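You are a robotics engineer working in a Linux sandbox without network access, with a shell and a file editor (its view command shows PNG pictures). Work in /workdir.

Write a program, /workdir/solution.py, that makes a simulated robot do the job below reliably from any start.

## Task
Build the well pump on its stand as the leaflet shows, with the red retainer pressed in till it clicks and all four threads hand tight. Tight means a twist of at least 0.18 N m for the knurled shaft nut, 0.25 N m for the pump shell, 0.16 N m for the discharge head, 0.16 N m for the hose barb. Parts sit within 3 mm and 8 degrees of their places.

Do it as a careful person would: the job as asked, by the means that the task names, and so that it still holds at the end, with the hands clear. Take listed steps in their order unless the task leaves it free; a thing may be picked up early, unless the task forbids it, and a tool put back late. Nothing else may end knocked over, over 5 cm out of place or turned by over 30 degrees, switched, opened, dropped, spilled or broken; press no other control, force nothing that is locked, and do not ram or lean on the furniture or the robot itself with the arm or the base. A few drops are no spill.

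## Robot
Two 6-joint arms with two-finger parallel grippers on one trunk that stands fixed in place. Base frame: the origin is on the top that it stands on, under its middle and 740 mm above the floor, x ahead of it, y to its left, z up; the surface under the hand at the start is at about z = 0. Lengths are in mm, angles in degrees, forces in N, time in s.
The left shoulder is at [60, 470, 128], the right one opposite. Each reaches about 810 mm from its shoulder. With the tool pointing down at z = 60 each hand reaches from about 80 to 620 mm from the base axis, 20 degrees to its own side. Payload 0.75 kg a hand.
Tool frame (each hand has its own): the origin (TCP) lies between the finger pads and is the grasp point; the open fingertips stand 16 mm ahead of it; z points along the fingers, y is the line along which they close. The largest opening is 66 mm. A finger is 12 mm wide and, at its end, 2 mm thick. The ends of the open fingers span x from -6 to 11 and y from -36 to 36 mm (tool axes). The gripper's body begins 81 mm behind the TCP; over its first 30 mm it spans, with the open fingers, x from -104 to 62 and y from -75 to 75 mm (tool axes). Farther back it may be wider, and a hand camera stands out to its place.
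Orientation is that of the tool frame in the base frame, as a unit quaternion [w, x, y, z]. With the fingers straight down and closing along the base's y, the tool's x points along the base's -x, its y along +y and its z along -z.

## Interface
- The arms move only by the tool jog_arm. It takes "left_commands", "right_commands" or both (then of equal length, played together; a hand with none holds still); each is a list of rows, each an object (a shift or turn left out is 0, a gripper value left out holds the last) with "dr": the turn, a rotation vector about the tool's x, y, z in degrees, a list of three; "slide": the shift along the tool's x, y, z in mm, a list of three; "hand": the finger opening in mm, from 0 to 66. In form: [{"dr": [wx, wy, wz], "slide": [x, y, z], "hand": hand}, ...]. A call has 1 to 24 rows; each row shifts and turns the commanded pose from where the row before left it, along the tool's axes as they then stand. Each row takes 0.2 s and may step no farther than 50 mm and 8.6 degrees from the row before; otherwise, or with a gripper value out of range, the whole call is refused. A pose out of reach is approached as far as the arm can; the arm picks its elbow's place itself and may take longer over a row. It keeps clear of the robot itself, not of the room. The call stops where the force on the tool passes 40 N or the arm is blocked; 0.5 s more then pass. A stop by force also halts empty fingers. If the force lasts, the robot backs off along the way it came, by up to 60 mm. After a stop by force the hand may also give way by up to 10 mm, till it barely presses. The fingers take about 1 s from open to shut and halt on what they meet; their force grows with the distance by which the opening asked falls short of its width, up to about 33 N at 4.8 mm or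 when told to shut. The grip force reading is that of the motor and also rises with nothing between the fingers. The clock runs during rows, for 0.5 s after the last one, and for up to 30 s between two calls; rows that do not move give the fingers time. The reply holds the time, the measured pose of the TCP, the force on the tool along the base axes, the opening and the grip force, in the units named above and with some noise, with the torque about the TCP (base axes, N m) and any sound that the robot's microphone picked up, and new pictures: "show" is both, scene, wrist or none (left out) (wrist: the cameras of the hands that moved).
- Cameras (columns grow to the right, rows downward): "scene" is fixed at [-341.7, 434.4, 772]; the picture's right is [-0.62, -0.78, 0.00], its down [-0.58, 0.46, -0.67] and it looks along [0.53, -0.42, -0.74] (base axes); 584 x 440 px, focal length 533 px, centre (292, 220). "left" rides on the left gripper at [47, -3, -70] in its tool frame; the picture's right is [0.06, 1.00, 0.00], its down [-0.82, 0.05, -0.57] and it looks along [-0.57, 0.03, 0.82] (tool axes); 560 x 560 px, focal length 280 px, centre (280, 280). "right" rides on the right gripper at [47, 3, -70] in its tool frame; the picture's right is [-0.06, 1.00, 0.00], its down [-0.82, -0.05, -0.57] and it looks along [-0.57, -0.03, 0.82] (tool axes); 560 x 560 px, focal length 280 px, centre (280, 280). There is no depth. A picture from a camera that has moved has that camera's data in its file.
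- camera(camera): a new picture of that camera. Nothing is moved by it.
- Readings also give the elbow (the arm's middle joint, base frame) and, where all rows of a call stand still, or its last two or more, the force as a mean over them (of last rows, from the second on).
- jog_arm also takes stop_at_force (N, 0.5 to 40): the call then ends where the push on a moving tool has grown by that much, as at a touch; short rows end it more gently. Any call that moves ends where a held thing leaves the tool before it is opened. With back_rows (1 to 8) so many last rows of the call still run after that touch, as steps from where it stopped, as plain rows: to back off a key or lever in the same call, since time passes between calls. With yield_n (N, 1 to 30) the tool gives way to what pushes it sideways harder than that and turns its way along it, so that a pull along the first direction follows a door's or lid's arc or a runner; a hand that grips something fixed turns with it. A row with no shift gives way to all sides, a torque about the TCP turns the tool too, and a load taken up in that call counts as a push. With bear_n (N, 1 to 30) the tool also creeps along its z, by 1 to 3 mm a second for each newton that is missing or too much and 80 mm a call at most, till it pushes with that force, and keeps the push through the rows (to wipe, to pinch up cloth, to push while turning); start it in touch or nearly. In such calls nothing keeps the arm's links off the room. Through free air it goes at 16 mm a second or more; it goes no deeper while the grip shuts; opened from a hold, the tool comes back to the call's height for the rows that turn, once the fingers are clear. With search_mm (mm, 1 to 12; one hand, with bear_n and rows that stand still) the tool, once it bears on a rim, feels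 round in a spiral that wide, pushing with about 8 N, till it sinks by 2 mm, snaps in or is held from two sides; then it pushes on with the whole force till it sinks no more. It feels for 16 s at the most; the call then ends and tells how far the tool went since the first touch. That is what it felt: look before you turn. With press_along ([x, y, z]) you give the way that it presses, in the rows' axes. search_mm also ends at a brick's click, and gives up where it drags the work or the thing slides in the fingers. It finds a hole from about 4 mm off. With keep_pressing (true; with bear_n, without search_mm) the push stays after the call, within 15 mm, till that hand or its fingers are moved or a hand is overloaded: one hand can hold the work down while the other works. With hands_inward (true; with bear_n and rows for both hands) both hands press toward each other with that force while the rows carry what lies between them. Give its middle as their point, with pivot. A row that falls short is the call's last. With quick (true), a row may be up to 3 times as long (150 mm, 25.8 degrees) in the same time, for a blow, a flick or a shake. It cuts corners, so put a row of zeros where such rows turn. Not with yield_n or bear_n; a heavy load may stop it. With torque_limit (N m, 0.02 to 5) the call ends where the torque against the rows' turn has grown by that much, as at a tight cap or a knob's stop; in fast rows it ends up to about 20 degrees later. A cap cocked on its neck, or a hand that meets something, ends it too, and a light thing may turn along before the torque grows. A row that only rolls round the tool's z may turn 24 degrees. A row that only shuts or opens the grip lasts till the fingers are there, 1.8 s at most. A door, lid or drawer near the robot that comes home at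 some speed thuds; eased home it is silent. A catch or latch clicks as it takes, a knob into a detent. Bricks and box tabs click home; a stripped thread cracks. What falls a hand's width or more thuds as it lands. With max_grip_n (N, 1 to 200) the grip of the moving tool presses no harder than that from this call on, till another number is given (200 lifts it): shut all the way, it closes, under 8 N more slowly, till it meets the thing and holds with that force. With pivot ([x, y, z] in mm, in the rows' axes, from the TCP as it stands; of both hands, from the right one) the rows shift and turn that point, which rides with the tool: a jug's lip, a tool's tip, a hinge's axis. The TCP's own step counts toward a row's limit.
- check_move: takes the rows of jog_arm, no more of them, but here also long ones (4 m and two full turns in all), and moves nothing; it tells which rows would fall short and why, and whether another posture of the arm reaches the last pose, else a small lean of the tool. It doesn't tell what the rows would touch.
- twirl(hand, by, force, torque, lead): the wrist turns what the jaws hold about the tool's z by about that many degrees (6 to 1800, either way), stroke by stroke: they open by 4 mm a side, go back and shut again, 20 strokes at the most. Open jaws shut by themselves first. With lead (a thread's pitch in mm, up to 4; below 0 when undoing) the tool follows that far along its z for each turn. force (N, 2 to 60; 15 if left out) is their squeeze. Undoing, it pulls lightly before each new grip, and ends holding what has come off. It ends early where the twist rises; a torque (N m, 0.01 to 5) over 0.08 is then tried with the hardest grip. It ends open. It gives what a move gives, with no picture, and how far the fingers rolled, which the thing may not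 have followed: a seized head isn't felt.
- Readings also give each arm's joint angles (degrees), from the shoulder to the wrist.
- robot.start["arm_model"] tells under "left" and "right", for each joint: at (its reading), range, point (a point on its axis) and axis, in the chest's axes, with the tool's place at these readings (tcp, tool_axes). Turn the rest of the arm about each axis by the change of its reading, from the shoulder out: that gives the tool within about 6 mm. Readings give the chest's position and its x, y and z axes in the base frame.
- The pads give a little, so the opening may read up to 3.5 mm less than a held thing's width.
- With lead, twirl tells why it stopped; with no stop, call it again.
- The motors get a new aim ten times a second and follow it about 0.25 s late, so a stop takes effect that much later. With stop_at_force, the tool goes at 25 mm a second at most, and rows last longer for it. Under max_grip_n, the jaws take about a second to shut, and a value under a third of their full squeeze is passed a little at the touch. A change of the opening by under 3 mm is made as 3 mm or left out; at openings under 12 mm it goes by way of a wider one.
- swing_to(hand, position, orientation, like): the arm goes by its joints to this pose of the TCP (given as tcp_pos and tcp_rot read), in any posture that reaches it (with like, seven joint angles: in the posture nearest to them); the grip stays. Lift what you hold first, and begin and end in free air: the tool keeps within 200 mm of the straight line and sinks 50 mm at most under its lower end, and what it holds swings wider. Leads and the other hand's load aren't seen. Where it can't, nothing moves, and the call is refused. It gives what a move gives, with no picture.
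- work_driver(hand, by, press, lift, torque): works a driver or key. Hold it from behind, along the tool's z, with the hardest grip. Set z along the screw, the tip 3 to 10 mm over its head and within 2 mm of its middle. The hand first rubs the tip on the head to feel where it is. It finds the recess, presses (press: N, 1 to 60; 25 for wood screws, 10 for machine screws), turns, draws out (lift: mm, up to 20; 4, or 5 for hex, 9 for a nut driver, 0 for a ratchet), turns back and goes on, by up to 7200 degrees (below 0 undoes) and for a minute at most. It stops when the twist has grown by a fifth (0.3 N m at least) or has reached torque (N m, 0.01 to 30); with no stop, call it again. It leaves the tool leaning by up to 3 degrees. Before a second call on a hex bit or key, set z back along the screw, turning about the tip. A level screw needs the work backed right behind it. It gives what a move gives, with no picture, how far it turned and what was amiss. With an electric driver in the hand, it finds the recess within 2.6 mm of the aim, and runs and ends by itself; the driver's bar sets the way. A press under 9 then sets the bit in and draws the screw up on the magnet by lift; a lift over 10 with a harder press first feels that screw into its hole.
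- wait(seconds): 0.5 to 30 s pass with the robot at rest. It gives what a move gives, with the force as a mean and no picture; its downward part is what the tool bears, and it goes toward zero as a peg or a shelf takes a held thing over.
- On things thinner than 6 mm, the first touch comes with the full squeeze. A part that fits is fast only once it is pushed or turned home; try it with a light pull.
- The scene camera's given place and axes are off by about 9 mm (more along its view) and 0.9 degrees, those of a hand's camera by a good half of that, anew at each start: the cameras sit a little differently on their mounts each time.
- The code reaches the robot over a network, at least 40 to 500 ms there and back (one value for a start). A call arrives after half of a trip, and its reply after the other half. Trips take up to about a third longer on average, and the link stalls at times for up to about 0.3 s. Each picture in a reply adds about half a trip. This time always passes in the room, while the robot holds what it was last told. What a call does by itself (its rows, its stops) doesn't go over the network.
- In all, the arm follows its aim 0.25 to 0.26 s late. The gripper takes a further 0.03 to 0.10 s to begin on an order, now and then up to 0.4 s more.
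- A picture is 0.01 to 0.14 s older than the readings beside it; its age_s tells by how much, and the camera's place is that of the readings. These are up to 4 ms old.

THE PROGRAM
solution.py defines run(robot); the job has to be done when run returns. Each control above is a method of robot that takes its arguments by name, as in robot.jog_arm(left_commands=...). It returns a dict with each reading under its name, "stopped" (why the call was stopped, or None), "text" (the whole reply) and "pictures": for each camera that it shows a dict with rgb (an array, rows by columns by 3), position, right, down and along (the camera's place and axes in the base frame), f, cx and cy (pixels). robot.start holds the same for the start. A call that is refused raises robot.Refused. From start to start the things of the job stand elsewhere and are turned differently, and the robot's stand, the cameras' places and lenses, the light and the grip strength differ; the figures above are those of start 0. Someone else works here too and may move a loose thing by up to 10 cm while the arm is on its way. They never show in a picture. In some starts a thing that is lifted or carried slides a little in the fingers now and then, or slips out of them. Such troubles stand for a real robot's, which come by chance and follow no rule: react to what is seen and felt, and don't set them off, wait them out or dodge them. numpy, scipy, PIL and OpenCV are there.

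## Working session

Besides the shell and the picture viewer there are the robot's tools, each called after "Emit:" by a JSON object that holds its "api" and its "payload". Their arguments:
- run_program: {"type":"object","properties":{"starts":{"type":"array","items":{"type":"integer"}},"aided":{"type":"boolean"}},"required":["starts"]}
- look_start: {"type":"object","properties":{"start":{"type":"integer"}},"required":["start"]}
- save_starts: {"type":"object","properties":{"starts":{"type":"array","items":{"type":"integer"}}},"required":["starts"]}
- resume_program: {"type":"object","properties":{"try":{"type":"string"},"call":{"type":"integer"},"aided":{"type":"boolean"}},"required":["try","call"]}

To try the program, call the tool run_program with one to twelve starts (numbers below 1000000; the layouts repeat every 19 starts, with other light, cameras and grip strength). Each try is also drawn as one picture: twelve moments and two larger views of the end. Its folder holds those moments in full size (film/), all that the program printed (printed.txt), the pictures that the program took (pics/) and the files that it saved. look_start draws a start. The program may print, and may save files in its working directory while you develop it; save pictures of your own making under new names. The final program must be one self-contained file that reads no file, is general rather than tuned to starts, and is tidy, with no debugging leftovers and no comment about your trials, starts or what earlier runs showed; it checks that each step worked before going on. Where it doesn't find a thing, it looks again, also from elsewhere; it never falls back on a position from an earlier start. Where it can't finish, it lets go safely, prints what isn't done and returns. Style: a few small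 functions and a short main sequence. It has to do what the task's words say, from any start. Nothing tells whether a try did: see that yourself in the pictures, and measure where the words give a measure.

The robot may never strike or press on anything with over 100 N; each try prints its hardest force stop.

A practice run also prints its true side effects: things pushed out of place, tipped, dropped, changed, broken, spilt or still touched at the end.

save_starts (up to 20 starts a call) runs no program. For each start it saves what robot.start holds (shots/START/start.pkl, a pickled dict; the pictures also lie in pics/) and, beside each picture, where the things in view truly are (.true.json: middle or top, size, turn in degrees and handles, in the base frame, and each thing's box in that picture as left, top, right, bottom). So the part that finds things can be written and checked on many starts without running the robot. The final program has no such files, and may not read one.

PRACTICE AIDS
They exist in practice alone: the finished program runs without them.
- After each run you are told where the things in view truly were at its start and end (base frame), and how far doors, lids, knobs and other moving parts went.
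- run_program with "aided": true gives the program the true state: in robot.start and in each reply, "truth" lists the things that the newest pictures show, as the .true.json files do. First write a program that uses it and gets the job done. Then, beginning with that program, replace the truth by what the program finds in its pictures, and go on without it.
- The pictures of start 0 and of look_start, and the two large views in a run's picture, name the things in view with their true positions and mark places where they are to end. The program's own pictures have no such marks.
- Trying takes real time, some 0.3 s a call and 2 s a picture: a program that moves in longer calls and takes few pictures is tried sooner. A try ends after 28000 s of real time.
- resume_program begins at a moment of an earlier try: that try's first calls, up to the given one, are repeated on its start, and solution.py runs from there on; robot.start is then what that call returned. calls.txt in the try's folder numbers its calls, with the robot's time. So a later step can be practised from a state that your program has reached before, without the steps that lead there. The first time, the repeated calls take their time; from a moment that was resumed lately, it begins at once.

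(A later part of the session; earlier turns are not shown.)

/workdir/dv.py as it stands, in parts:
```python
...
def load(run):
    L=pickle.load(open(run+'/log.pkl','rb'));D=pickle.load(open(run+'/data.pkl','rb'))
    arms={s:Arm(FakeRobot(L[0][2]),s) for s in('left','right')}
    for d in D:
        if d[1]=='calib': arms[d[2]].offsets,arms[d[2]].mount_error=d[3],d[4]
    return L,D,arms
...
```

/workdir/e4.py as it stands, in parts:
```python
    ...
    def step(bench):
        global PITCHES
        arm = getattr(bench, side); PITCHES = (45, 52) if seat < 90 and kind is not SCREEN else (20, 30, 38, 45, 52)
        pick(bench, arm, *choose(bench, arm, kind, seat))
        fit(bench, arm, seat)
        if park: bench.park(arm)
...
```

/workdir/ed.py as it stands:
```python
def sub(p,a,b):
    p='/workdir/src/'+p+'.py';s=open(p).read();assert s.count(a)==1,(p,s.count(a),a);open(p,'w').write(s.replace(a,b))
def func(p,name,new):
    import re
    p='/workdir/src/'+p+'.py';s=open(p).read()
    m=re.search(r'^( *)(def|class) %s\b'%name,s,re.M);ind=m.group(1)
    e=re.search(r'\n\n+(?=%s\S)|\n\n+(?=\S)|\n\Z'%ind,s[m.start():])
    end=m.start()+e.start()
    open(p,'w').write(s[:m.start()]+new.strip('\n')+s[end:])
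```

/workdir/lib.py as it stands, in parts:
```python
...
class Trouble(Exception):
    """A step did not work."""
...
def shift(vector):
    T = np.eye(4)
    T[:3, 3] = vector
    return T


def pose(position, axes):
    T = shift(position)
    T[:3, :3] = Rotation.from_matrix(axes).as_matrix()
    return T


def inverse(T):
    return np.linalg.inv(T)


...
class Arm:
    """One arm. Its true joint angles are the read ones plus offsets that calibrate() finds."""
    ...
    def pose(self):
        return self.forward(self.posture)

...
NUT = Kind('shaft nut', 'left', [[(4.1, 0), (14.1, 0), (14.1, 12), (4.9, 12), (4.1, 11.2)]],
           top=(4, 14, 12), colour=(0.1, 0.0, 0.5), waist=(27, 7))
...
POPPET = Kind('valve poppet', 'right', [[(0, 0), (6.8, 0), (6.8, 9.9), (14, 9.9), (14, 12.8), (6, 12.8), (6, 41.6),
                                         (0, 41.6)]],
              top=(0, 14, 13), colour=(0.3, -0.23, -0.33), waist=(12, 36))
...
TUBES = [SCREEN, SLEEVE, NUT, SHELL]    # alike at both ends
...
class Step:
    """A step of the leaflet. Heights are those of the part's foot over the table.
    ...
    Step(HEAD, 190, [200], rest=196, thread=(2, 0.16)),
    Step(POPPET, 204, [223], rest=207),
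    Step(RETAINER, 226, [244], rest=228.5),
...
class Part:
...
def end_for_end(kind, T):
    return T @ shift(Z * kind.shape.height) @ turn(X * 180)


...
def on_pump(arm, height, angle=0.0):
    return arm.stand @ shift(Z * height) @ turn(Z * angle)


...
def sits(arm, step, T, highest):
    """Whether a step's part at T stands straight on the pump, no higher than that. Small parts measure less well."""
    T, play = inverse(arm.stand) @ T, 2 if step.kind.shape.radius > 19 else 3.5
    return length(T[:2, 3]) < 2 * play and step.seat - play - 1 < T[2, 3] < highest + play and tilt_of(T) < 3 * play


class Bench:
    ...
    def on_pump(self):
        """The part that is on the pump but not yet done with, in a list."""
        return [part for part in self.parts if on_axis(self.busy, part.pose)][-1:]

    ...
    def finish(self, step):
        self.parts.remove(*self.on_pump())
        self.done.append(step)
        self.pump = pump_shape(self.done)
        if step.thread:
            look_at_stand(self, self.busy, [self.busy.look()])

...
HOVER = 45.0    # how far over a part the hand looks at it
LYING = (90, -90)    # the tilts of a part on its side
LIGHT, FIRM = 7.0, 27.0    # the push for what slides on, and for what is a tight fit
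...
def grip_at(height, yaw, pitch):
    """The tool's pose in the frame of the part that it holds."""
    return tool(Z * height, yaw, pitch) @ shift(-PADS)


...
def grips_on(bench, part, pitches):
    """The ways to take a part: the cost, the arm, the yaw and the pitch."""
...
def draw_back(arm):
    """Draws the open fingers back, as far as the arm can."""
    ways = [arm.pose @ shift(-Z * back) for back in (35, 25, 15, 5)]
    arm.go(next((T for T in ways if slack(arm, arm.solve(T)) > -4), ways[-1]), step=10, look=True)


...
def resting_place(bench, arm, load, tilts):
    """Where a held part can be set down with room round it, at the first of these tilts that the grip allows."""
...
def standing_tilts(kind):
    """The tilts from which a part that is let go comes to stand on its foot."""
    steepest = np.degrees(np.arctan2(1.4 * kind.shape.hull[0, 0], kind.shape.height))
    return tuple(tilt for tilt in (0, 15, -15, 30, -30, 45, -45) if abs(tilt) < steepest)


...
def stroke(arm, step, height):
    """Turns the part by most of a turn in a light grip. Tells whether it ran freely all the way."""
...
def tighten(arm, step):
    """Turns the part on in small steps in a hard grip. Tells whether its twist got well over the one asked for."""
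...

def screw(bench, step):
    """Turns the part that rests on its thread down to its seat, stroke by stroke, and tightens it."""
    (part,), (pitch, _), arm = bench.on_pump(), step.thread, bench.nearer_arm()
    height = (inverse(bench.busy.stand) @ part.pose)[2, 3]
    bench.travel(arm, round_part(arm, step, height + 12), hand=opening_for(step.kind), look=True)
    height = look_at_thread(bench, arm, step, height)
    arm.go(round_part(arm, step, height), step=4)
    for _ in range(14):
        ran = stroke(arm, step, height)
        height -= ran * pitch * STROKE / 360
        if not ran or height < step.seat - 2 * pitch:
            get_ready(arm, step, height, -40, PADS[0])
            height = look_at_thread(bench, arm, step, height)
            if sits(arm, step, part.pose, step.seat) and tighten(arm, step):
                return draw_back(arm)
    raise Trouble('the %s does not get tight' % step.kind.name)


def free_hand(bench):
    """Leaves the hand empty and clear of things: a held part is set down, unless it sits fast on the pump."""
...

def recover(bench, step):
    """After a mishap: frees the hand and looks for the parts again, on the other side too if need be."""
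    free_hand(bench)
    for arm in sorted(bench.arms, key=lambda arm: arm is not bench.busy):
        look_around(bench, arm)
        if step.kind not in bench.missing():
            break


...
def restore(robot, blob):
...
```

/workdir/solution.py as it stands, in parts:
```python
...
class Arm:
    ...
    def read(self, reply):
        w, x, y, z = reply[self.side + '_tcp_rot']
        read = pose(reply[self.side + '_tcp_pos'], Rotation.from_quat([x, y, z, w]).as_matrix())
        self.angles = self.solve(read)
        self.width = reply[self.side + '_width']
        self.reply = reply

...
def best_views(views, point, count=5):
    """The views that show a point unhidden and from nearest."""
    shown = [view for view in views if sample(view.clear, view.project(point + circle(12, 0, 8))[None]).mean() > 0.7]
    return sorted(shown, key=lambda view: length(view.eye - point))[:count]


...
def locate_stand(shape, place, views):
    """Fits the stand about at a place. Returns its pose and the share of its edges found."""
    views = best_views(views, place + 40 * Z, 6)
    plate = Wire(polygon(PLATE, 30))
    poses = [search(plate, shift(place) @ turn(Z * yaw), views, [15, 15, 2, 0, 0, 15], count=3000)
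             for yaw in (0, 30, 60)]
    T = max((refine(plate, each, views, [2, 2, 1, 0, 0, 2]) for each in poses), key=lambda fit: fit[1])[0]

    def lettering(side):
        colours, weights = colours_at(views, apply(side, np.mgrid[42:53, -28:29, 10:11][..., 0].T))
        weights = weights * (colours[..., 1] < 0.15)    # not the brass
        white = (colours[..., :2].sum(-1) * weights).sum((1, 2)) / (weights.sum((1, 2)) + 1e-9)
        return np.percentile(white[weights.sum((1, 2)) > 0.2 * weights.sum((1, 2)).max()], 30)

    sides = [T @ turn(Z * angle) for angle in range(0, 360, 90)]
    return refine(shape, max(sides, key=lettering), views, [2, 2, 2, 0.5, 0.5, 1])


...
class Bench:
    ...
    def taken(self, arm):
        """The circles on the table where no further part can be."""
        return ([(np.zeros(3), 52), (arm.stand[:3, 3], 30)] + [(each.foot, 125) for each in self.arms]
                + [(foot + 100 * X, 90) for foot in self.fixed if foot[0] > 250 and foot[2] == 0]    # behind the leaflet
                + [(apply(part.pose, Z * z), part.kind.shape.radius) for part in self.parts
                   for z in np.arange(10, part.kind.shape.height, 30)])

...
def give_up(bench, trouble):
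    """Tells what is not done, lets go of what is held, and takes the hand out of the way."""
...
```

```bash
cd /workdir; cat > tmp/ed1.py <<'E'
from ed import *
sub('e_parts', "Step(POPPET, 204, [223], rest=207)", "Step(POPPET, 204, [223, 212], rest=207)")
sub('j_build', '''def screw(bench, step):
    """Turns the part that rests on its thread down to its seat, stroke by stroke, and tightens it."""
''', '''def screw(bench, step):
    """Turns the part that rests on its thread down to its seat, stroke by stroke. Tells whether it got tight."""
''')
sub('j_build', '''            if sits(arm, step, part.pose, step.seat) and tighten(arm, step):
                return draw_back(arm)
    raise Trouble('the %s does not get tight' % step.kind.name)
''', '''            if sits(arm, step, part.pose, step.seat) and tighten(arm, step):
                return True
    return False
''')
sub('j_build', '''def recover(bench, step):''', '''def fasten(bench, step):
    """Screws the part tight. One that only spins is taken off, to be turned over if it looks alike at both ends."""
    tight = screw(bench, step)
    draw_back(bench.busy)
    if not tight:
        fetch(bench, step)
        free_hand(bench)
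        if step.kind in TUBES and not bench.on_pump():
            bench.parts.append(Part(step.kind, end_for_end(step.kind, bench.parts.pop().pose)))
        raise Trouble('the %s does not get tight' % step.kind.name)


def recover(bench, step):''')
sub('j_build', '''            if step.thread:
                screw(bench, step)''', '''            if step.thread:
                fasten(bench, step)''')
E
./py tmp/ed1.py
cat > e7.py <<'E'
_fetch = fetch
FLIPPED = []
def fetch(bench, step):
    if step.kind is NUT and not FLIPPED:
        FLIPPED.append(1)
        for i, p in enumerate(bench.parts):
            if p.kind is NUT: bench.parts[i] = Part(NUT, end_for_end(NUT, p.pose))
    return _fetch(bench, step)
E
python build.py -x e7.py -r runs/046_start64 s12 -l 13
```

```text
resume at call 422
```

Emit:
{"api": "resume_program", "payload": {"try": "046_start64", "call": 422, "aided": true}}

```text
start 64: the program ran to its end; ended at 1106 s after 99 calls; force stops 1, the hardest at 44 N; side effects: none; picture: runs/047_start64/film.png
truly, at the start (base frame, mm): pump stand middle [144.0, -29.0, 93.0], turned 159.0 degrees; impeller middle [86.0, 272.0, 18.0], turned 169.0 degrees; diffuser middle [293.0, 350.0, 15.0], turned 59.0 degrees; impeller middle [97.0, 215.0, 18.0], turned -90.0 degrees; diffuser middle [247.0, 215.0, 19.0], turned -90.0 degrees; impeller middle [113.0, 109.0, 18.0], turned 17.0 degrees; diffuser middle [263.0, 151.0, 19.0], turned 83.0 degrees; impeller middle [23.0, 297.0, 18.0], turned -90.0 degrees; diffuser middle [173.0, 297.0, 19.0], turned -90.0 degrees; impeller middle [23.0, 215.0, 18.0], turned -90.0 degrees; diffuser middle [181.0, 211.0, 19.0], turned -11.0 degrees; inlet screen middle [-26.0, -198.0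, 17.0], turned -69.0 degrees; bearing sleeve middle [164.0, 118.0, 14.0], turned -69.0 degrees; valve poppet middle [148.0, -204.0, 29.0], turned 139.0 degrees; knurled shaft nut middle [23.0, 133.0, 14.0], turned -90.0 degrees; pump shell middle [225.0, -270.0, 86.0], turned -90.0 degrees
truly, at the end (base frame, mm): pump stand middle [144.0, -29.0, 93.0], turned 159.0 degrees; diffuser middle [144.0, -29.0, 68.0], turned -151.0 degrees; diffuser middle [144.0, -30.0, 128.0], turned -122.0 degrees; diffuser middle [144.0, -29.0, 108.0], turned 81.0 degrees; diffuser middle [145.0, -30.0, 148.0], turned 109.0 degrees; diffuser middle [144.0, -29.0, 88.0], turned -122.0 degrees; inlet screen middle [145.0, -29.0, 31.0], turned -83.0 degrees; valve poppet middle [148.0, -204.0, 29.0], turned 139.0 degrees; knurled shaft nut middle [144.0, -29.0, 178.0], turned 10.0 degrees; pump shell middle [225.0, -270.0, 86.0], turned -90.0 degrees; discharge head middle [148.0, -273.0, 29.0], turned -159.0 degrees; valve retainer middle [-9.0, -317.0, 12.0], turned 128.0 degrees; hose barb middle [225.0, -180.0, 37.0], turned -90.0 degrees; stage board middle [135.0, 215.0, 4.0], turned -90.0 degrees; casing board middle [135.0, -225.0, 7.0], turned -90.0 degrees; well pump leaflet middle [452.0, -77.0, 133.0], turned -101.0 degrees
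Trying again: the shaft nut cannot be gripped as it has to be
The shaft nut took a twist of 0.45 N m.
```

```bash
cd /workdir; ls runs | tail -3; ./py ep.py runs/047_start64 "nut" 0 99 | cut -c1-260
```

```text
046_start69
046_start75
047_start64
0 T(-121 162 z8 t0) ===== s12 shaft nut; TROUBLE the shaft nut cannot be gripped as it has to be
15  stand [-0.35 -0.44 0.03] 0.43 0.38; found shaft nut [24.0 134.4 9.1] 0.00 0.56
16  fetch 3.6; pick left shaft nut [24.0 134.4 9.1] 0.00 pitch 0.00
17  look shaft nut [-1.2 0.42 -4.1 0.18 -0.62 -0.] 0.63
18  look shaft nut [0.29 -0.06 0.78 -0.2 -0.15 -0.] 0.61; trim [-0.1 -0.2 0.7]
19  gripped 26.4 [-0.28 -0.69 1.0 -0.24 -0.03 0.3]
20 T(-121 161 z52 t0) fitting 1.9 40 179 [-80.2 44.6 36.1 -0.39 99.6 1.8]; route 22 170
21 T(29 23 z216 t1) 
22 T(2 2 z201 t0) load [-0.54 0.45 0.42 -0.02 -0.22 0.] 0.55 26.4; stand [-0.12 0.56 -0.07] 0.53 0.55; fitting 1.9 40 179 [-80.3 45.0 35.3 -0.33 100.4 1.8]
23 T(2 1 z199 t0) press [-0.2 -2.2 197.3] F-0.4 Fz -2.5
24 T(2 -1 z192 t0) trim [-1.6 1.3 0.3]
25 T(1 3 z191 t1) trim [-0.6 -2.8 0.5]
26 T(1 0 z192 t0) trim [-1.0 0.4 -0.3]
27 T(1 1 z191 t0) trim [-0.5 -0.7 0.4]
28 T(1 -1 z193 t1) 
29 T(2 -3 z186 t1) press [-3.6 -0.2 184.7] F1.3 Fz 1.3
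30 T(2 -3 z186 t2) press [-4.0 -0.1 184.5] F6.3 Fz 6.5
31 T(1 -1 z180 t14) press [-1.4 -0.2 176.8] F4.8 Fz 8.3
32  press [-1.4 -0.2 176.9] F7.0 Fz 7.2
34 T(0 0 z179 t0) 
35  released shaft nut [-0.06 0.44 -0.85 -0.21 -0.07 0.] 0.48
36  route 22 122
37  on thread [3.1 1.2 178.0] 1.2 0.70
39  trim [-0.5 -0.6 0.9]
41 T(0 0 z178 t0) stroke [0.33 -0.45 182.3] 159.8 25.4 0.07
43  trim [-0.1 -0.0 2.8]
44  trim [0.5 0.8 1.1]
46 T(0 0 z177 t0) stroke [0.17 -0.74 182.2] 158.1 25.4 0.07
48  trim [-0.9 -0.6 0.6]
50 T(0 0 z176 t0) stroke [1.1 0. 181.5] 160.2 25.4 0.07
52  trim [-0.6 0.3 -0.0]
54 T(0 0 z175 t0) stroke [1.5 0.03 180.8] 159.8 25.4 0.06
56  trim [-0.3 -0.0 -0.3]
58 T(0 0 z174 t0) stroke [0.95 -0.16 179.8] 159.7 25.4 0.05
60  trim [-0.6 -0.3 -0.1]
62 T(0 0 z173 t0) stroke [1.1 0.01 177.7] 159.8 25.4 0.04
64  trim [-0.7 0.0 1.1]
66 T(0 0 z172 t0) CUT right ['stopped in row 14 (right hand): the torque grew by the amount asked;; stroke [-0.21 1.6 176.9] 124.3 25.7 -0.18
69  trim [-0.6 2.0 -3.2]
70  trim [-1.7 -0.2 -8.7]
71  trim [-1.5 -0.9 -0.4]
72  trim [1.5 0.3 1.4]
74  on thread [-0.17 1.2 171.2] 1.00 0.57
75  trim [-1.4 0.8 3.3]
76  trim [-1.0 0.5 -1.4]
77  trim [-0.6 -1.1 -3.0]
78  trim [-0.4 1.9 0.2]
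82  twist -38.8 0.34 26.7
83  twist -35.7 0.38 26.7
84  twist -33.0 0.34 26.7
85  twist -30.0 0.24 27.1
86  twist -26.9 0.28 27.1
87  twist -23.4 0.22 27.1
88  twist -20.4 0.18 26.7
89  twist -17.5 0.10 26.4
90  twist -14.4 0.09 26.1
91  twist -10.9 -0.10 25.7
92  twist -8.3 0.00 25.1
93  twist -5.8 0.27 25.1
94  twist -3.0 0.36 25.1
95  twist -0.42 0.45 25.1
96  twist 2.9 0.52 25.1
99  stand [2.1 -1.4 -0.14] 0.56 0.42; ===== s13 pump shell
```

```bash
cd /workdir; cat rc.py | head -40; cat > t7.py <<'E'
import pickle,numpy as np,lib
from lib import *
run='runs/046_start64'
D=pickle.load(open(run+'/data.pkl','rb'))
blob=[d for d in D if d[1]=='state' and d[2]=='s12'][-1][3]
bench=restore(None,blob)
Arm.reaches=lambda s,T:True
nut=[p for p in bench.parts if p.kind is NUT][0]
for pos in (nut.pose[:3,3],(195,212,8),(150,260,8),(60,-200,8)):
    bench.parts=[p for p in bench.parts if p.kind is not NUT]
    part=Part(NUT,end_for_end(NUT,shift(pos)));bench.parts.append(part)
    o=list(grips_on(bench,part,range(-140,141,10)))
    print(pos,len(o),sorted((round(c,1),a.side,y,p) for c,a,y,p in o)[:5])
    for arm in bench.arms:
        for pitch in sorted({p for c,a,y,p in o if a is arm}):
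            print('  ',arm.side,pitch,[resting_place(bench,arm,Part(NUT,inverse(grip_at(7,0,pitch)),part.waist),t) is not None for t in ((0,),standing_tilts(NUT),LYING)])
E
./py t7.py
```

```text
"""rc.py: rebuild the bench as it was at a look_around in a harness run"""
from dv import *
import lib
np.set_printoptions(precision=1,suppress=True,linewidth=200)
def scene(run,end,side,kind,lo=None):
    """bench + views of the look_around that ends at call `end`"""
    L=pickle.load(open(run+'/log.pkl','rb'));D=pickle.load(open(run+'/data.pkl','rb'))
    st=[d for d in D if d[1]=='state' and d[0]<=end][-1];b=restore(FakeRobot(L[0][2]),st[3])
    arm=[a for a in b.arms if a.side==side][0];b.busy=arm
    lines=[l.split() for l in open(run+'/dbg.txt')]
    pk=[l for l in lines if int(l[0])>=st[0] and l[2]=='pick'][0];xy=np.array([float(x) for x in re.findall(r'-?\d+\.\d*',' '.join(pk))[:2]])
    p=min((p for p in b.parts if p.kind is kind),key=lambda p:length(p.pose[:2,3]-xy));b.parts.remove(p)
    lo=lo or max(int(l[0]) for l in lines if l[2]=='TROUBLE' and int(l[0])<end-3)+3
    sh=shots(L,arm,lo,end);views=[s() for s in sh.values()]
    tr=[t for i in range(lo,end+1) for t in L[i][2].get('truth',[])]
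    return b,arm,views,L
CASES=[('runs/043_start19',82,'right',HEAD),('runs/043_start21',44,'right',SHELL),('runs/043_start21',333,'right',POPPET),('runs/043_start22',261,'right',BARB),
       ('runs/043_start21',434,'right',HEAD),('runs/043_start21',606,'left',DIFFUSER),('runs/043_start22',113,'left',IMPELLER),('runs/043_start22',432,'left',DIFFUSER),('runs/043_start24',81,'left',DIFFUSER)]
[ 24.15 134.32   8.83] 40 [(np.float64(2.0), 'left', 0, -140), (np.float64(2.0), 'left', 10, -140), (np.float64(2.0), 'left', 350, -140), (np.float64(2.1), 'left', 190, -140), (np.float64(2.1), 'left', 200, -140)]
   left -140 [False, False, False]
   left -130 [False, False, False]
(195, 212, 8) 55 [(np.float64(2.1), 'left', 150, -140), (np.float64(2.1), 'left', 160, -140), (np.float64(2.2), 'left', 140, -140), (np.float64(2.2), 'left', 170, -140), (np.float64(2.2), 'left', 340, -140)]
   right -140 [False, False, False]
   right -130 [False, False, False]
   left -140 [False, False, False]
   left -130 [False, False, False]
(150, 260, 8) 43 [(np.float64(2.3), 'left', 150, -140), (np.float64(2.3), 'left', 160, -140), (np.float64(2.4), 'left', 350, -140), (np.float64(2.5), 'left', 140, -140), (np.float64(2.5), 'left', 340, -140)]
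   left -140 [False, False, False]
   left -130 [False, False, False]
(60, -200, 8) 25 [(np.float64(2.7), 'left', 270, -140), (np.float64(5.1), 'right', 160, -140), (np.float64(5.2), 'right', 150, -140), (np.float64(5.2), 'right', 170, -140), (np.float64(5.2), 'right', 180, -140)]
   right -140 [False, False, False]
   right -130 [False, False, False]
   left -140 [False, False, False]
```

```bash
cd /workdir; ./py - <<'E'
from ed import *
sub('i_hand', "LYING = (90, -90)    # the tilts of a part on its side", "LYING = (90, -90, 105, -105)    # the tilts from which a part that is let go comes to lie on its side")
E
python build.py -x e7.py -r runs/046_start64 s12 -l 13; ./py t7.py | grep -v '^[\[(]'
```

```text
resume at call 422
   left -140 [False, False, True]
   left -130 [False, False, True]
   right -140 [False, False, True]
   right -130 [False, False, True]
   left -140 [False, False, True]
   left -130 [False, False, True]
   left -140 [False, False, True]
   left -130 [False, False, True]
   right -140 [False, False, True]
   right -130 [False, False, True]
   left -140 [False, False, True]
```

Emit:
{"api": "resume_program", "payload": {"try": "046_start64", "call": 422, "aided": true}}

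```text
start 64: the program ran to its end; ended at 1922 s after 591 calls; force stops 1, the hardest at 44 N; side effects: none; picture: runs/048_start64/film.png
truly, at the start (base frame, mm): pump stand middle [144.0, -29.0, 93.0], turned 159.0 degrees; impeller middle [86.0, 272.0, 18.0], turned 169.0 degrees; diffuser middle [293.0, 350.0, 15.0], turned 59.0 degrees; impeller middle [97.0, 215.0, 18.0], turned -90.0 degrees; diffuser middle [247.0, 215.0, 19.0], turned -90.0 degrees; impeller middle [113.0, 109.0, 18.0], turned 17.0 degrees; diffuser middle [263.0, 151.0, 19.0], turned 83.0 degrees; impeller middle [23.0, 297.0, 18.0], turned -90.0 degrees; diffuser middle [173.0, 297.0, 19.0], turned -90.0 degrees; impeller middle [23.0, 215.0, 18.0], turned -90.0 degrees; diffuser middle [181.0, 211.0, 19.0], turned -11.0 degrees; inlet screen middle [-26.0, -198.0, 17.0], turned -69.0 degrees; bearing sleeve middle [164.0, 118.0, 14.0], turned -69.0 degrees; valve poppet middle [148.0, -204.0, 29.0], turned 139.0 degrees; knurled shaft nut middle [23.0, 133.0, 14.0], turned -90.0 degrees; pump shell middle [225.0, -270.0, 86.0], turned -90.0 degrees
truly, at the end (base frame, mm): pump stand middle [144.0, -29.0, 93.0], turned 158.0 degrees; diffuser middle [145.0, -29.0, 68.0], turned -151.0 degrees; diffuser middle [145.0, -28.0, 128.0], turned -122.0 degrees; diffuser middle [145.0, -28.0, 108.0], turned 81.0 degrees; impeller middle [144.0, -29.0, 150.0], turned 34.0 degrees; diffuser middle [145.0, -28.0, 148.0], turned 111.0 degrees; diffuser middle [145.0, -28.0, 88.0], turned -123.0 degrees; inlet screen middle [145.0, -28.0, 31.0], turned -83.0 degrees; bearing sleeve middle [144.0, -28.0, 166.0], turned -88.0 degrees; valve poppet middle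 [148.0, -204.0, 29.0], turned 139.0 degrees; knurled shaft nut middle [144.0, -29.0, 178.0], turned -146.0 degrees; pump shell middle [225.0, -270.0, 86.0], turned -90.0 degrees; discharge head middle [148.0, -273.0, 29.0], turned -159.0 degrees; valve retainer middle [-9.0, -317.0, 12.0], turned 128.0 degrees; stage board middle [135.0, 214.0, 4.0], turned -90.0 degrees; casing board middle [135.0, -225.0, 7.0], turned -90.0 degrees
Trying again: the stand is not where it was
The shaft nut took a twist of 0.08 N m.
The shaft nut took a twist of 0.05 N m.
The shaft nut took a twist of 0.07 N m.
The shaft nut took a twist of 0.07 N m.
The shaft nut took a twist of 0.05 N m.
The shaft nut took a twist of 0.07 N m.
The shaft nut took a twist of 0.08 N m.
Trying again: the shaft nut does not get tight
The shaft nut took a twist of 0.43 N m.
```

```bash
cd /workdir; ./py ep.py runs/048_start64 "nut" 0 591 | grep -vE "^[0-9]+  (twist|trim)" | cut -c1-200 | awk 'NR<75 || NR>150' | head -170
```

```text
0 T(-121 162 z8 t0) ===== s12 shaft nut
2  pick left shaft nut [24.1 134.3 20.8] 180.0 pitch 140.0
4  look shaft nut [-2.7 -0.34 -2.9 0.2 0.35 0.] 0.64
5  look shaft nut [2.1 0.15 1.8 0. -0.88 -0.] 0.55; trim [2.9 -0.3 -1.6]
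10 T(-121 161 z8 t0) gripped 27.1 [2.7 -0.21 -1.3 -0.03 -0.03 -0.37]
11 T(-116 159 z46 t2) 
12  load [-1.1 0.59 2.9 -0.09 -0.93 0.08] 0.53 27.1
13 T(-115 159 z47 t2) set down [336.5 206.4 16.5] 105.0
14 T(194 243 z55 t75) load [2.1 0.26 -1.6 -0.1 0.23 0.08] 0.56 27.1
15 T(191 243 z37 t75) 
16 T(193 239 z29 t75) press [16.7 1.2 -6.3] F1.5 Fz -0.0
17 T(191 241 z21 t75) press [8.9 -1.0 -3.3] F0.8 Fz 0.3
18 T(191 241 z12 t75) press [0.5 -1.0 -0.5] F0.1 Fz 0.6
19 T(191 242 z9 t75) press [-2.5 -1.4 0.7] F5.6 Fz 9.8
20 T(191 241 z9 t76) press [-2.6 -1.3 0.6] F8.9 Fz 11.9
22 T(195 237 z7 t90) 
23  released shaft nut [2.3 -5.3 15.2 -79.0 -60.2 -80.0] 0.53
24  fetch 11.0; pick left shaft nut [338.8 201.1 12.6] 88.7 pitch 52.0
26  look shaft nut [0.38 0.92 -2.2 -1.9 0.51 -0.26] 0.67
27  look shaft nut [0.08 0.15 2.0 0.36 -0.09 0.31] 0.54; trim [0.4 -0.9 1.9]
32  gripped 25.1 [0.71 -0.17 -0.99 -0.13 0.47 -0.15]
33 T(196 236 z51 t90) fitting 5.3 30 179 [-79.3 11.9 99.6 -8.2 16.8 9.4]
34 T(38 61 z229 t170) 
35 T(-1 0 z198 t180) load [-1.5 -1.3 0.64 0.49 3.6 -0.54] 0.75 25.1; stand [0.1 -1.9 8.2] 0.43 0.37; fitting 6.2 310 179 [-60.1 39.8 61.6 -55.9 86.6 101.7]
36 T(4 -4 z196 t176) load [-1.1 -3.5 1.7 0.12 0.02 -0.18] 0.71 25.1; stand [-3.2 0.18 -5.1] 0.31 0.27; TROUBLE the stand is not where it was
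37 T(4 -5 z196 t176) set down [336.9 210.9 3.1] 15.0
38 T(73 213 z155 t116) 
39 T(185 241 z49 t168) load [-0.86 5.8 2.2 -1.1 -0.2 1.4] 0.79 25.1
40 T(190 236 z31 t169) 
41 T(189 236 z23 t169) press [4.4 -0.1 16.4] F0.8 Fz 1.1
42 T(189 236 z14 t169) press [2.4 -0.2 8.0] F0.5 Fz 0.4
43 T(189 236 z5 t169) press [-0.1 -0.5 -0.7] F0.0 Fz 0.9
44 T(189 236 z3 t169) press [-1.1 -0.4 -3.3] F4.6 Fz 8.7
45 T(189 236 z2 t170) press [-1.2 -0.2 -3.5] F8.7 Fz 12.9
47  
48  released shaft nut [-0.92 -1.9 2.7 -0.62 -0.76 -134.3] 0.58
59  stand [-0.72 0.87 -8.1] 0.42 0.36
60  fetch 3.7; pick left shaft nut [334.1 206.6 -0.08] 1.1 pitch 10.0
61  look shaft nut [1.7 0.19 -0.73 0.18 -0.58 0.01] 0.57
62  look shaft nut [-0.01 0.34 0.25 0.76 -0.28 0.] 0.61; trim [0.9 -0.4 0.3]
63 T(189 237 z0 t180) gripped 27.1 [1.0 -0.65 0.77 0.76 -0.12 0.18]
64 T(191 236 z44 t180) fitting 1.6 110 179 [-80.5 34.4 53.4 0.56 82.2 -8.8]
65 T(-2 -1 z197 t180) load [-1.2 0.22 1.8 0.1 0.15 -0.02] 0.68 27.1; stand [0.1 0.8 -0.01] 0.49 0.47; fitting 1.5 100 179 [-80.0 34.1 53.5 -1.0 82.5 1.9]
66 T(1 2 z193 t179) trim [-0.7 -0.8 -0.0]
70 T(1 2 z194 t179) 
71 T(1 3 z187 t179) press [-0.8 -1.5 185.1] F1.3 Fz 0.8
72 T(1 2 z186 t180) press [-1.3 -0.8 184.3] F5.6 Fz 10.9
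73 T(0 1 z173 t180) press [-0.4 0.4 171.6] F2.3 Fz 1.9
74 T(0 1 z172 t179) 
75 T(0 1 z172 t180) 
76  released shaft nut [0.28 0.64 -7.9 -0.33 -0.42 0.01] 0.53
78  on thread [3.9 1.0 170.6] 0.97 0.63
82 T(1 1 z172 t180) 
83 T(1 0 z172 t179) stroke [-0.94 -1.5 178.8] 158.4 27.4 0.03
84 T(1 0 z172 t180) 
86 T(0 0 z172 t180) 
87 T(1 0 z172 t179) stroke [-0.8 -1.0 178.7] 159.8 25.4 0.02
88 T(0 0 z172 t180) 
92  on thread [-0.34 1.2 171.1] 0.95 0.58
96 T(1 1 z172 t180) 
97 T(1 0 z172 t180) 
98 T(0 0 z172 t180) twist -38.6 0.05 27.1
104 T(0 0 z172 t179) twist -20.7 0.02 27.1
115 T(0 0 z172 t180) 
121 T(0 0 z172 t178) stroke [1.6 -0.67 177.5] 159.1 25.4 0.04
122 T(0 0 z172 t180) 
128 T(1 1 z172 t180) stroke [0.41 -1.5 177.3] 158.7 25.4 0.04
135  on thread [0.51 0.26 170.7] 0.47 0.61
138 T(0 0 z172 t180) 
149 T(0 0 z172 t179) twist -11.4 0.03 26.7
150 T(0 0 z172 t180) twist -8.3 0.07 26.7
151 T(0 0 z172 t179) twist -5.5 0.02 26.7
152 T(0 0 z172 t180) twist -2.0 0.04 26.7
161 T(0 1 z172 t179) stroke [-1.1 -2.2 177.2] 158.1 25.4 0.01
472  look shaft nut [0.02 0.29 0.88 0.22 -0.38 0.04] 0.52; trim [-1.5 2.4 1.0]
474 T(78 223 z15 t90) gripped 25.1 [2.1 -1.5 0.7 -0.29 -1.0 0.38]
475 T(79 223 z60 t90) fitting 4.2 120 179 [-80.0 12.4 98.6 -2.6 18.2 3.5]
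476 T(-2 2 z199 t1) load [-1.2 -0.06 2.2 0.66 4.2 -0.64] 0.67 25.1; stand [0.85 0.09 -0.] 0.40 0.46; fitting 6.1 50 179 [-60.3 36.9 65.8 -55.8 83.0 101.7]
477 T(6 1 z198 t5) load [0.41 -2.3 -0.04 -0.12 0.37 0.18] 0.75 25.1; stand [-0. 0.03 -0.] 0.34 0.68; fitting 6.3 50 179 [-60.4 37.4 65.0 -55.8 83.1 101.3]
478 T(7 0 z191 t5) trim [-2.0 -0.5 -0.0]
479 T(7 -1 z191 t5) trim [-1.9 -0.4 0.5]
480 T(4 0 z193 t6) trim [0.9 -0.5 -1.7]
481 T(5 -2 z192 t6) trim [-0.3 1.1 -0.7]
482 T(4 -1 z191 t6) 
483 T(5 0 z186 t6) press [0.7 -0.1 185.2] F1.8 Fz 6.6
484  press [0.5 -0.1 185.2] F6.0 Fz 11.5
485  press [0.4 -0.0 185.2] F9.0 Fz 13.0; CAUGHT 185.2 179
486 T(4 0 z186 t7) 
487 T(6 0 z193 t5) back 6.6 [0.35, -0.68, -2.3]
488  load [-0.11 0.31 -0.23 -0.41 -0. 0.58] 0.77 25.1; stand [-0.39 -0.67 4.1] 0.35 0.60
489 T(6 0 z192 t5) trim [-2.3 -1.1 -0.0]
490 T(6 0 z193 t5) trim [-2.4 -0.2 -1.2]
491 T(5 0 z190 t5) trim [-1.6 -0.7 2.1]
492 T(3 1 z192 t6) trim [1.2 -1.3 -0.7]
493 T(4 -1 z192 t6) 
494 T(6 -2 z186 t5) press [-2.7 -0.7 185.7] F1.3 Fz 4.3
495 T(6 -3 z186 t6) press [-3.0 -0.3 185.8] F5.6 Fz 9.9
496  press [-3.1 -0.3 185.7] F9.0 Fz 12.6; CAUGHT 185.7 179
497 T(5 -2 z186 t6) 
498 T(7 -2 z194 t5) back 7.9 [0.15, -0.44, -2.3]
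499  load [-0.02 -0.08 -0.13 0.02 0.03 -0.04] 0.78 25.1; stand [0.1 -0.07 -0.] 0.36 0.69
500 T(6 -1 z195 t5) trim [-1.6 -0.3 -0.2]
501 T(5 0 z197 t6) trim [0.2 -0.9 -2.3]
502 T(7 -2 z197 t5) trim [-2.1 1.7 -2.3]
503 T(5 1 z192 t5) trim [-0.2 -2.5 2.0]
504 T(5 -1 z192 t5) 
505 T(7 -2 z186 t5) press [-2.2 -1.0 185.6] F1.1 Fz 1.8
506 T(7 -3 z186 t6) press [-3.2 -0.4 185.8] F5.4 Fz 8.9
507  press [-3.1 -0.4 185.8] F9.0 Fz 11.2; CAUGHT 185.8 179
508 T(7 -4 z188 t6) 
509 T(8 -1 z199 t5) back 10.9 [0.26, -0.11, -2.3]
510  load [0.15 0.04 -0.18 -0.04 0.08 0.06] 0.76 25.1; stand [0.2 -0.13 -0.] 0.38 0.61
511 T(6 -2 z195 t5) trim [-3.7 1.4 -0.3]
512 T(2 0 z195 t5) trim [0.8 -0.9 -0.3]
513 T(2 -1 z195 t5) trim [0.2 0.2 -0.1]
514 T(2 -1 z187 t5) press [-0.4 0.5 186.9] F0.9 Fz 0.9
515 T(2 -2 z186 t6) press [-0.8 0.9 186.0] F4.6 Fz 9.3
516  press [-0.8 0.9 186.0] F8.8 Fz 14.1; CAUGHT 186.0 179
518 T(2 0 z194 t5) back 8.0 [0.27, -0.36, -2.4]
519  load [0.46 -0.32 -0.77 -0.02 0.09 0.03] 0.76 25.1; stand [-0.22 -0.16 -0.] 0.37 0.56
520 T(2 -1 z195 t5) trim [0.9 0.7 -0.1]
521 T(2 0 z194 t5) trim [0.9 -0.3 -0.1]
522 T(3 -2 z194 t5) trim [-0.3 1.6 0.6]
523 T(3 -1 z193 t4) trim [-0.2 0.4 1.3]
524 T(1 1 z184 t5) press [2.3 1.1 183.9] F0.1 Fz 1.1
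525 T(0 0 z180 t6) press [2.1 2.0 179.9] F2.5 Fz 4.5
526  press [1.9 1.9 179.9] F5.7 Fz 7.2
527 T(0 0 z179 t0) press [1.9 2.3 178.6] F8.3 Fz 11.2
528  press [1.8 2.3 178.5] F9.0 Fz 15.4
531  released shaft nut [-0.61 -0.64 1.4 -0.53 0.72 -0.19] 0.56
533  on thread [4.2 1.6 178.3] 1.1 0.68
540 T(0 0 z178 t0) stroke [-1.2 -1.1 180.8] 159.0 27.4 0.05
547 T(0 0 z177 t0) stroke [-0.04 -0.05 185.5] 158.4 26.1 0.05
552 T(0 0 z176 t0) stroke [-0.85 -0.72 180.2] 158.6 25.4 0.02
557 T(0 0 z175 t0) stroke [-0.5 -0.53 184.2] 158.5 25.4 0.07
562 T(0 0 z174 t0) stroke [-1.2 -0.95 175.9] 158.3 25.4 0.08
567 T(0 0 z173 t0) stroke [0.53 -0.23 181.2] 158.4 25.4 0.05
572 T(0 0 z172 t0) CUT right ['stopped in row 13 (right hand): the torque grew by the amount asked;; stroke [-1.5 -0.12 173.0] 100.9 25.4 -0.24
577  on thread [-0.01 1.5 170.8] 0.63 0.60
591  stand [0.9 -1.9 -4.3] 0.56 0.70; ===== s13 pump shell
```

```bash
cd /workdir; cp -r src bak/src_048; python build.py final; wc -l solution.py; awk 'length>120{print FILENAME": "FNR": "length}' solution.py; grep -nE "dbg|checkpoint|keep\(|truth|open\(" solution.py; cat > lint.py <<'E'
import ast,re,collections
src=open('/workdir/solution.py').read();t=ast.parse(src)
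words=collections.Counter(re.findall(r'[A-Za-z_]\w*',src))
for n in ast.walk(t):
    if isinstance(n,(ast.FunctionDef,ast.ClassDef)) and words[n.name]<2 and n.name not in('run',): print('unused',n.name)
    if isinstance(n,ast.FunctionDef):
        st={x.id for x in ast.walk(n) if isinstance(x,ast.Name) and isinstance(x.ctx,ast.Store)}|{a.arg for a in n.args.args}
        ld={x.id for x in ast.walk(n) if isinstance(x,ast.Name) and isinstance(x.ctx,ast.Load)}
        for v in st-ld-{'_','self'}: print('unused local',n.name,v)
        if n.end_lineno-n.lineno>28: print('long',n.name,n.end_lineno-n.lineno)
for n in t.body:
    if isinstance(n,ast.Assign):
        for x in ast.walk(n.targets[0]):
            if isinstance(x,ast.Name) and words[x.id]<2: print('unused global',x.id)
import builtins
defined={x.id for x in ast.walk(t) if isinstance(x,ast.Name) and isinstance(x.ctx,ast.Store)}|{n.name for n in ast.walk(t) if isinstance(n,(ast.FunctionDef,ast.ClassDef))}|{a.arg for a in ast.walk(t) if isinstance(a,ast.arg)}|{(a.asname or a.name) for a in ast.walk(t) if isinstance(a,ast.alias)}|{h.name for h in ast.walk(t) if isinstance(h,ast.ExceptHandler)}
print('undefined',{x.id for x in ast.walk(t) if isinstance(x,ast.Name)}-defined-set(dir(builtins)))
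E
python lint.py
```

```text
1652 solution.py
solution.py: 775: 121
solution.py: 1038: 121
long route 29
unused local outline eye
undefined set()
```

```bash
cd /workdir; sed -n '775p;1038p' solution.py; grep -n -B2 -A1 "^# -----" solution.py | head -70; tail -c 300 solution.py
```

```text
    """Fits a part that stands or leans on either end about at a place. Returns its pose and the share of edges found."""
                + [(foot + 100 * X, 90) for foot in self.fixed if foot[0] > 250 and foot[2] == 0]    # behind the leaflet
21-
22-
23:# ---------------------------------------------------------------- poses
24-
--
85-
86-
87:# ---------------------------------------------------------------- arms
88-
--
312-        return View(self, *self.shot())
313-
314:# ---------------------------------------------------------------- seeing
315-
--
503-    return wide if wide[1] > close[1] + 0.04 else close
504-
505:# ---------------------------------------------------------------- calibration
506-
--
592-
593-
594:# ---------------------------------------------------------------- the parts and the leaflet
595-
--
692-    return Shape(STAND.shape.profiles + profiles, edges, cores=[tube(0, 5.9, 158, 58)])
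693-
694:# ---------------------------------------------------------------- finding things
695-
--
859-
860-
861:# ---------------------------------------------------------------- room to move
862-
--
947-
948-
949:# ---------------------------------------------------------------- the bench
950-
--
1162-
1163-
1164:# ---------------------------------------------------------------- taking and setting down
1165-
--
1362-
1363-
1364:# ---------------------------------------------------------------- building
1365-
suppress(Trouble):
        bench.park()


def run(robot):
    bench = Bench(robot)
    try:
        take_stock(bench)
        for step in LEAFLET:
            install(bench, step)
        bench.park()
        print('The pump is built.')
    except Trouble as trouble:
        give_up(bench, trouble)
```

```bash
cd /workdir; ./py - <<'E'
from ed import *
sub('f_find', '"""Fits a part that stands or leans on either end about at a place. Returns its pose and the share of edges found."""', '"""Fits a part that stands or leans on either end near a place. Returns its pose and the share of edges found."""')
sub('h_bench', '''        return ([(np.zeros(3), 52), (arm.stand[:3, 3], 30)] + [(each.foot, 125) for each in self.arms]
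                + [(foot + 100 * X, 90) for foot in self.fixed if foot[0] > 250 and foot[2] == 0]    # behind the leaflet
''', '''        behind_leaflet = [(foot + 100 * X, 90) for foot in self.fixed if foot[0] > 250 and foot[2] == 0]
        return ([(np.zeros(3), 52), (arm.stand[:3, 3], 30)] + [(each.foot, 125) for each in self.arms] + behind_leaflet
''')
sub('f_find', "views = best_views(views, place + 40 * Z, 6)", "views = best_views(views, place + 40 * Z, 6) or views")
sub('f_find', "weights.sum((1, 2)) > 0.2 *", "weights.sum((1, 2)) >= 0.2 *")
for f in ('c_view','d_calib','f_find'):
    p='/workdir/src/%s.py'%f;s=open(p).read();open(p,'w').write('\n\n'+s.lstrip('\n'))
sub('j_build', '''    except Trouble as trouble:
        give_up(bench, trouble)''', '''    except Exception as trouble:    # whatever has ended the job, the hand has to let go
        give_up(bench, trouble)''')
E
python build.py final; awk 'length>120{print FILENAME": "FNR": "length}' solution.py; python lint.py; grep -n -B3 "^# -----" solution.py | grep -c -- '-$'; cp -r src bak/src_049; cp solution.py bak/final_049.py
```

```text
long route 29
unused local outline eye
undefined set()
29
```

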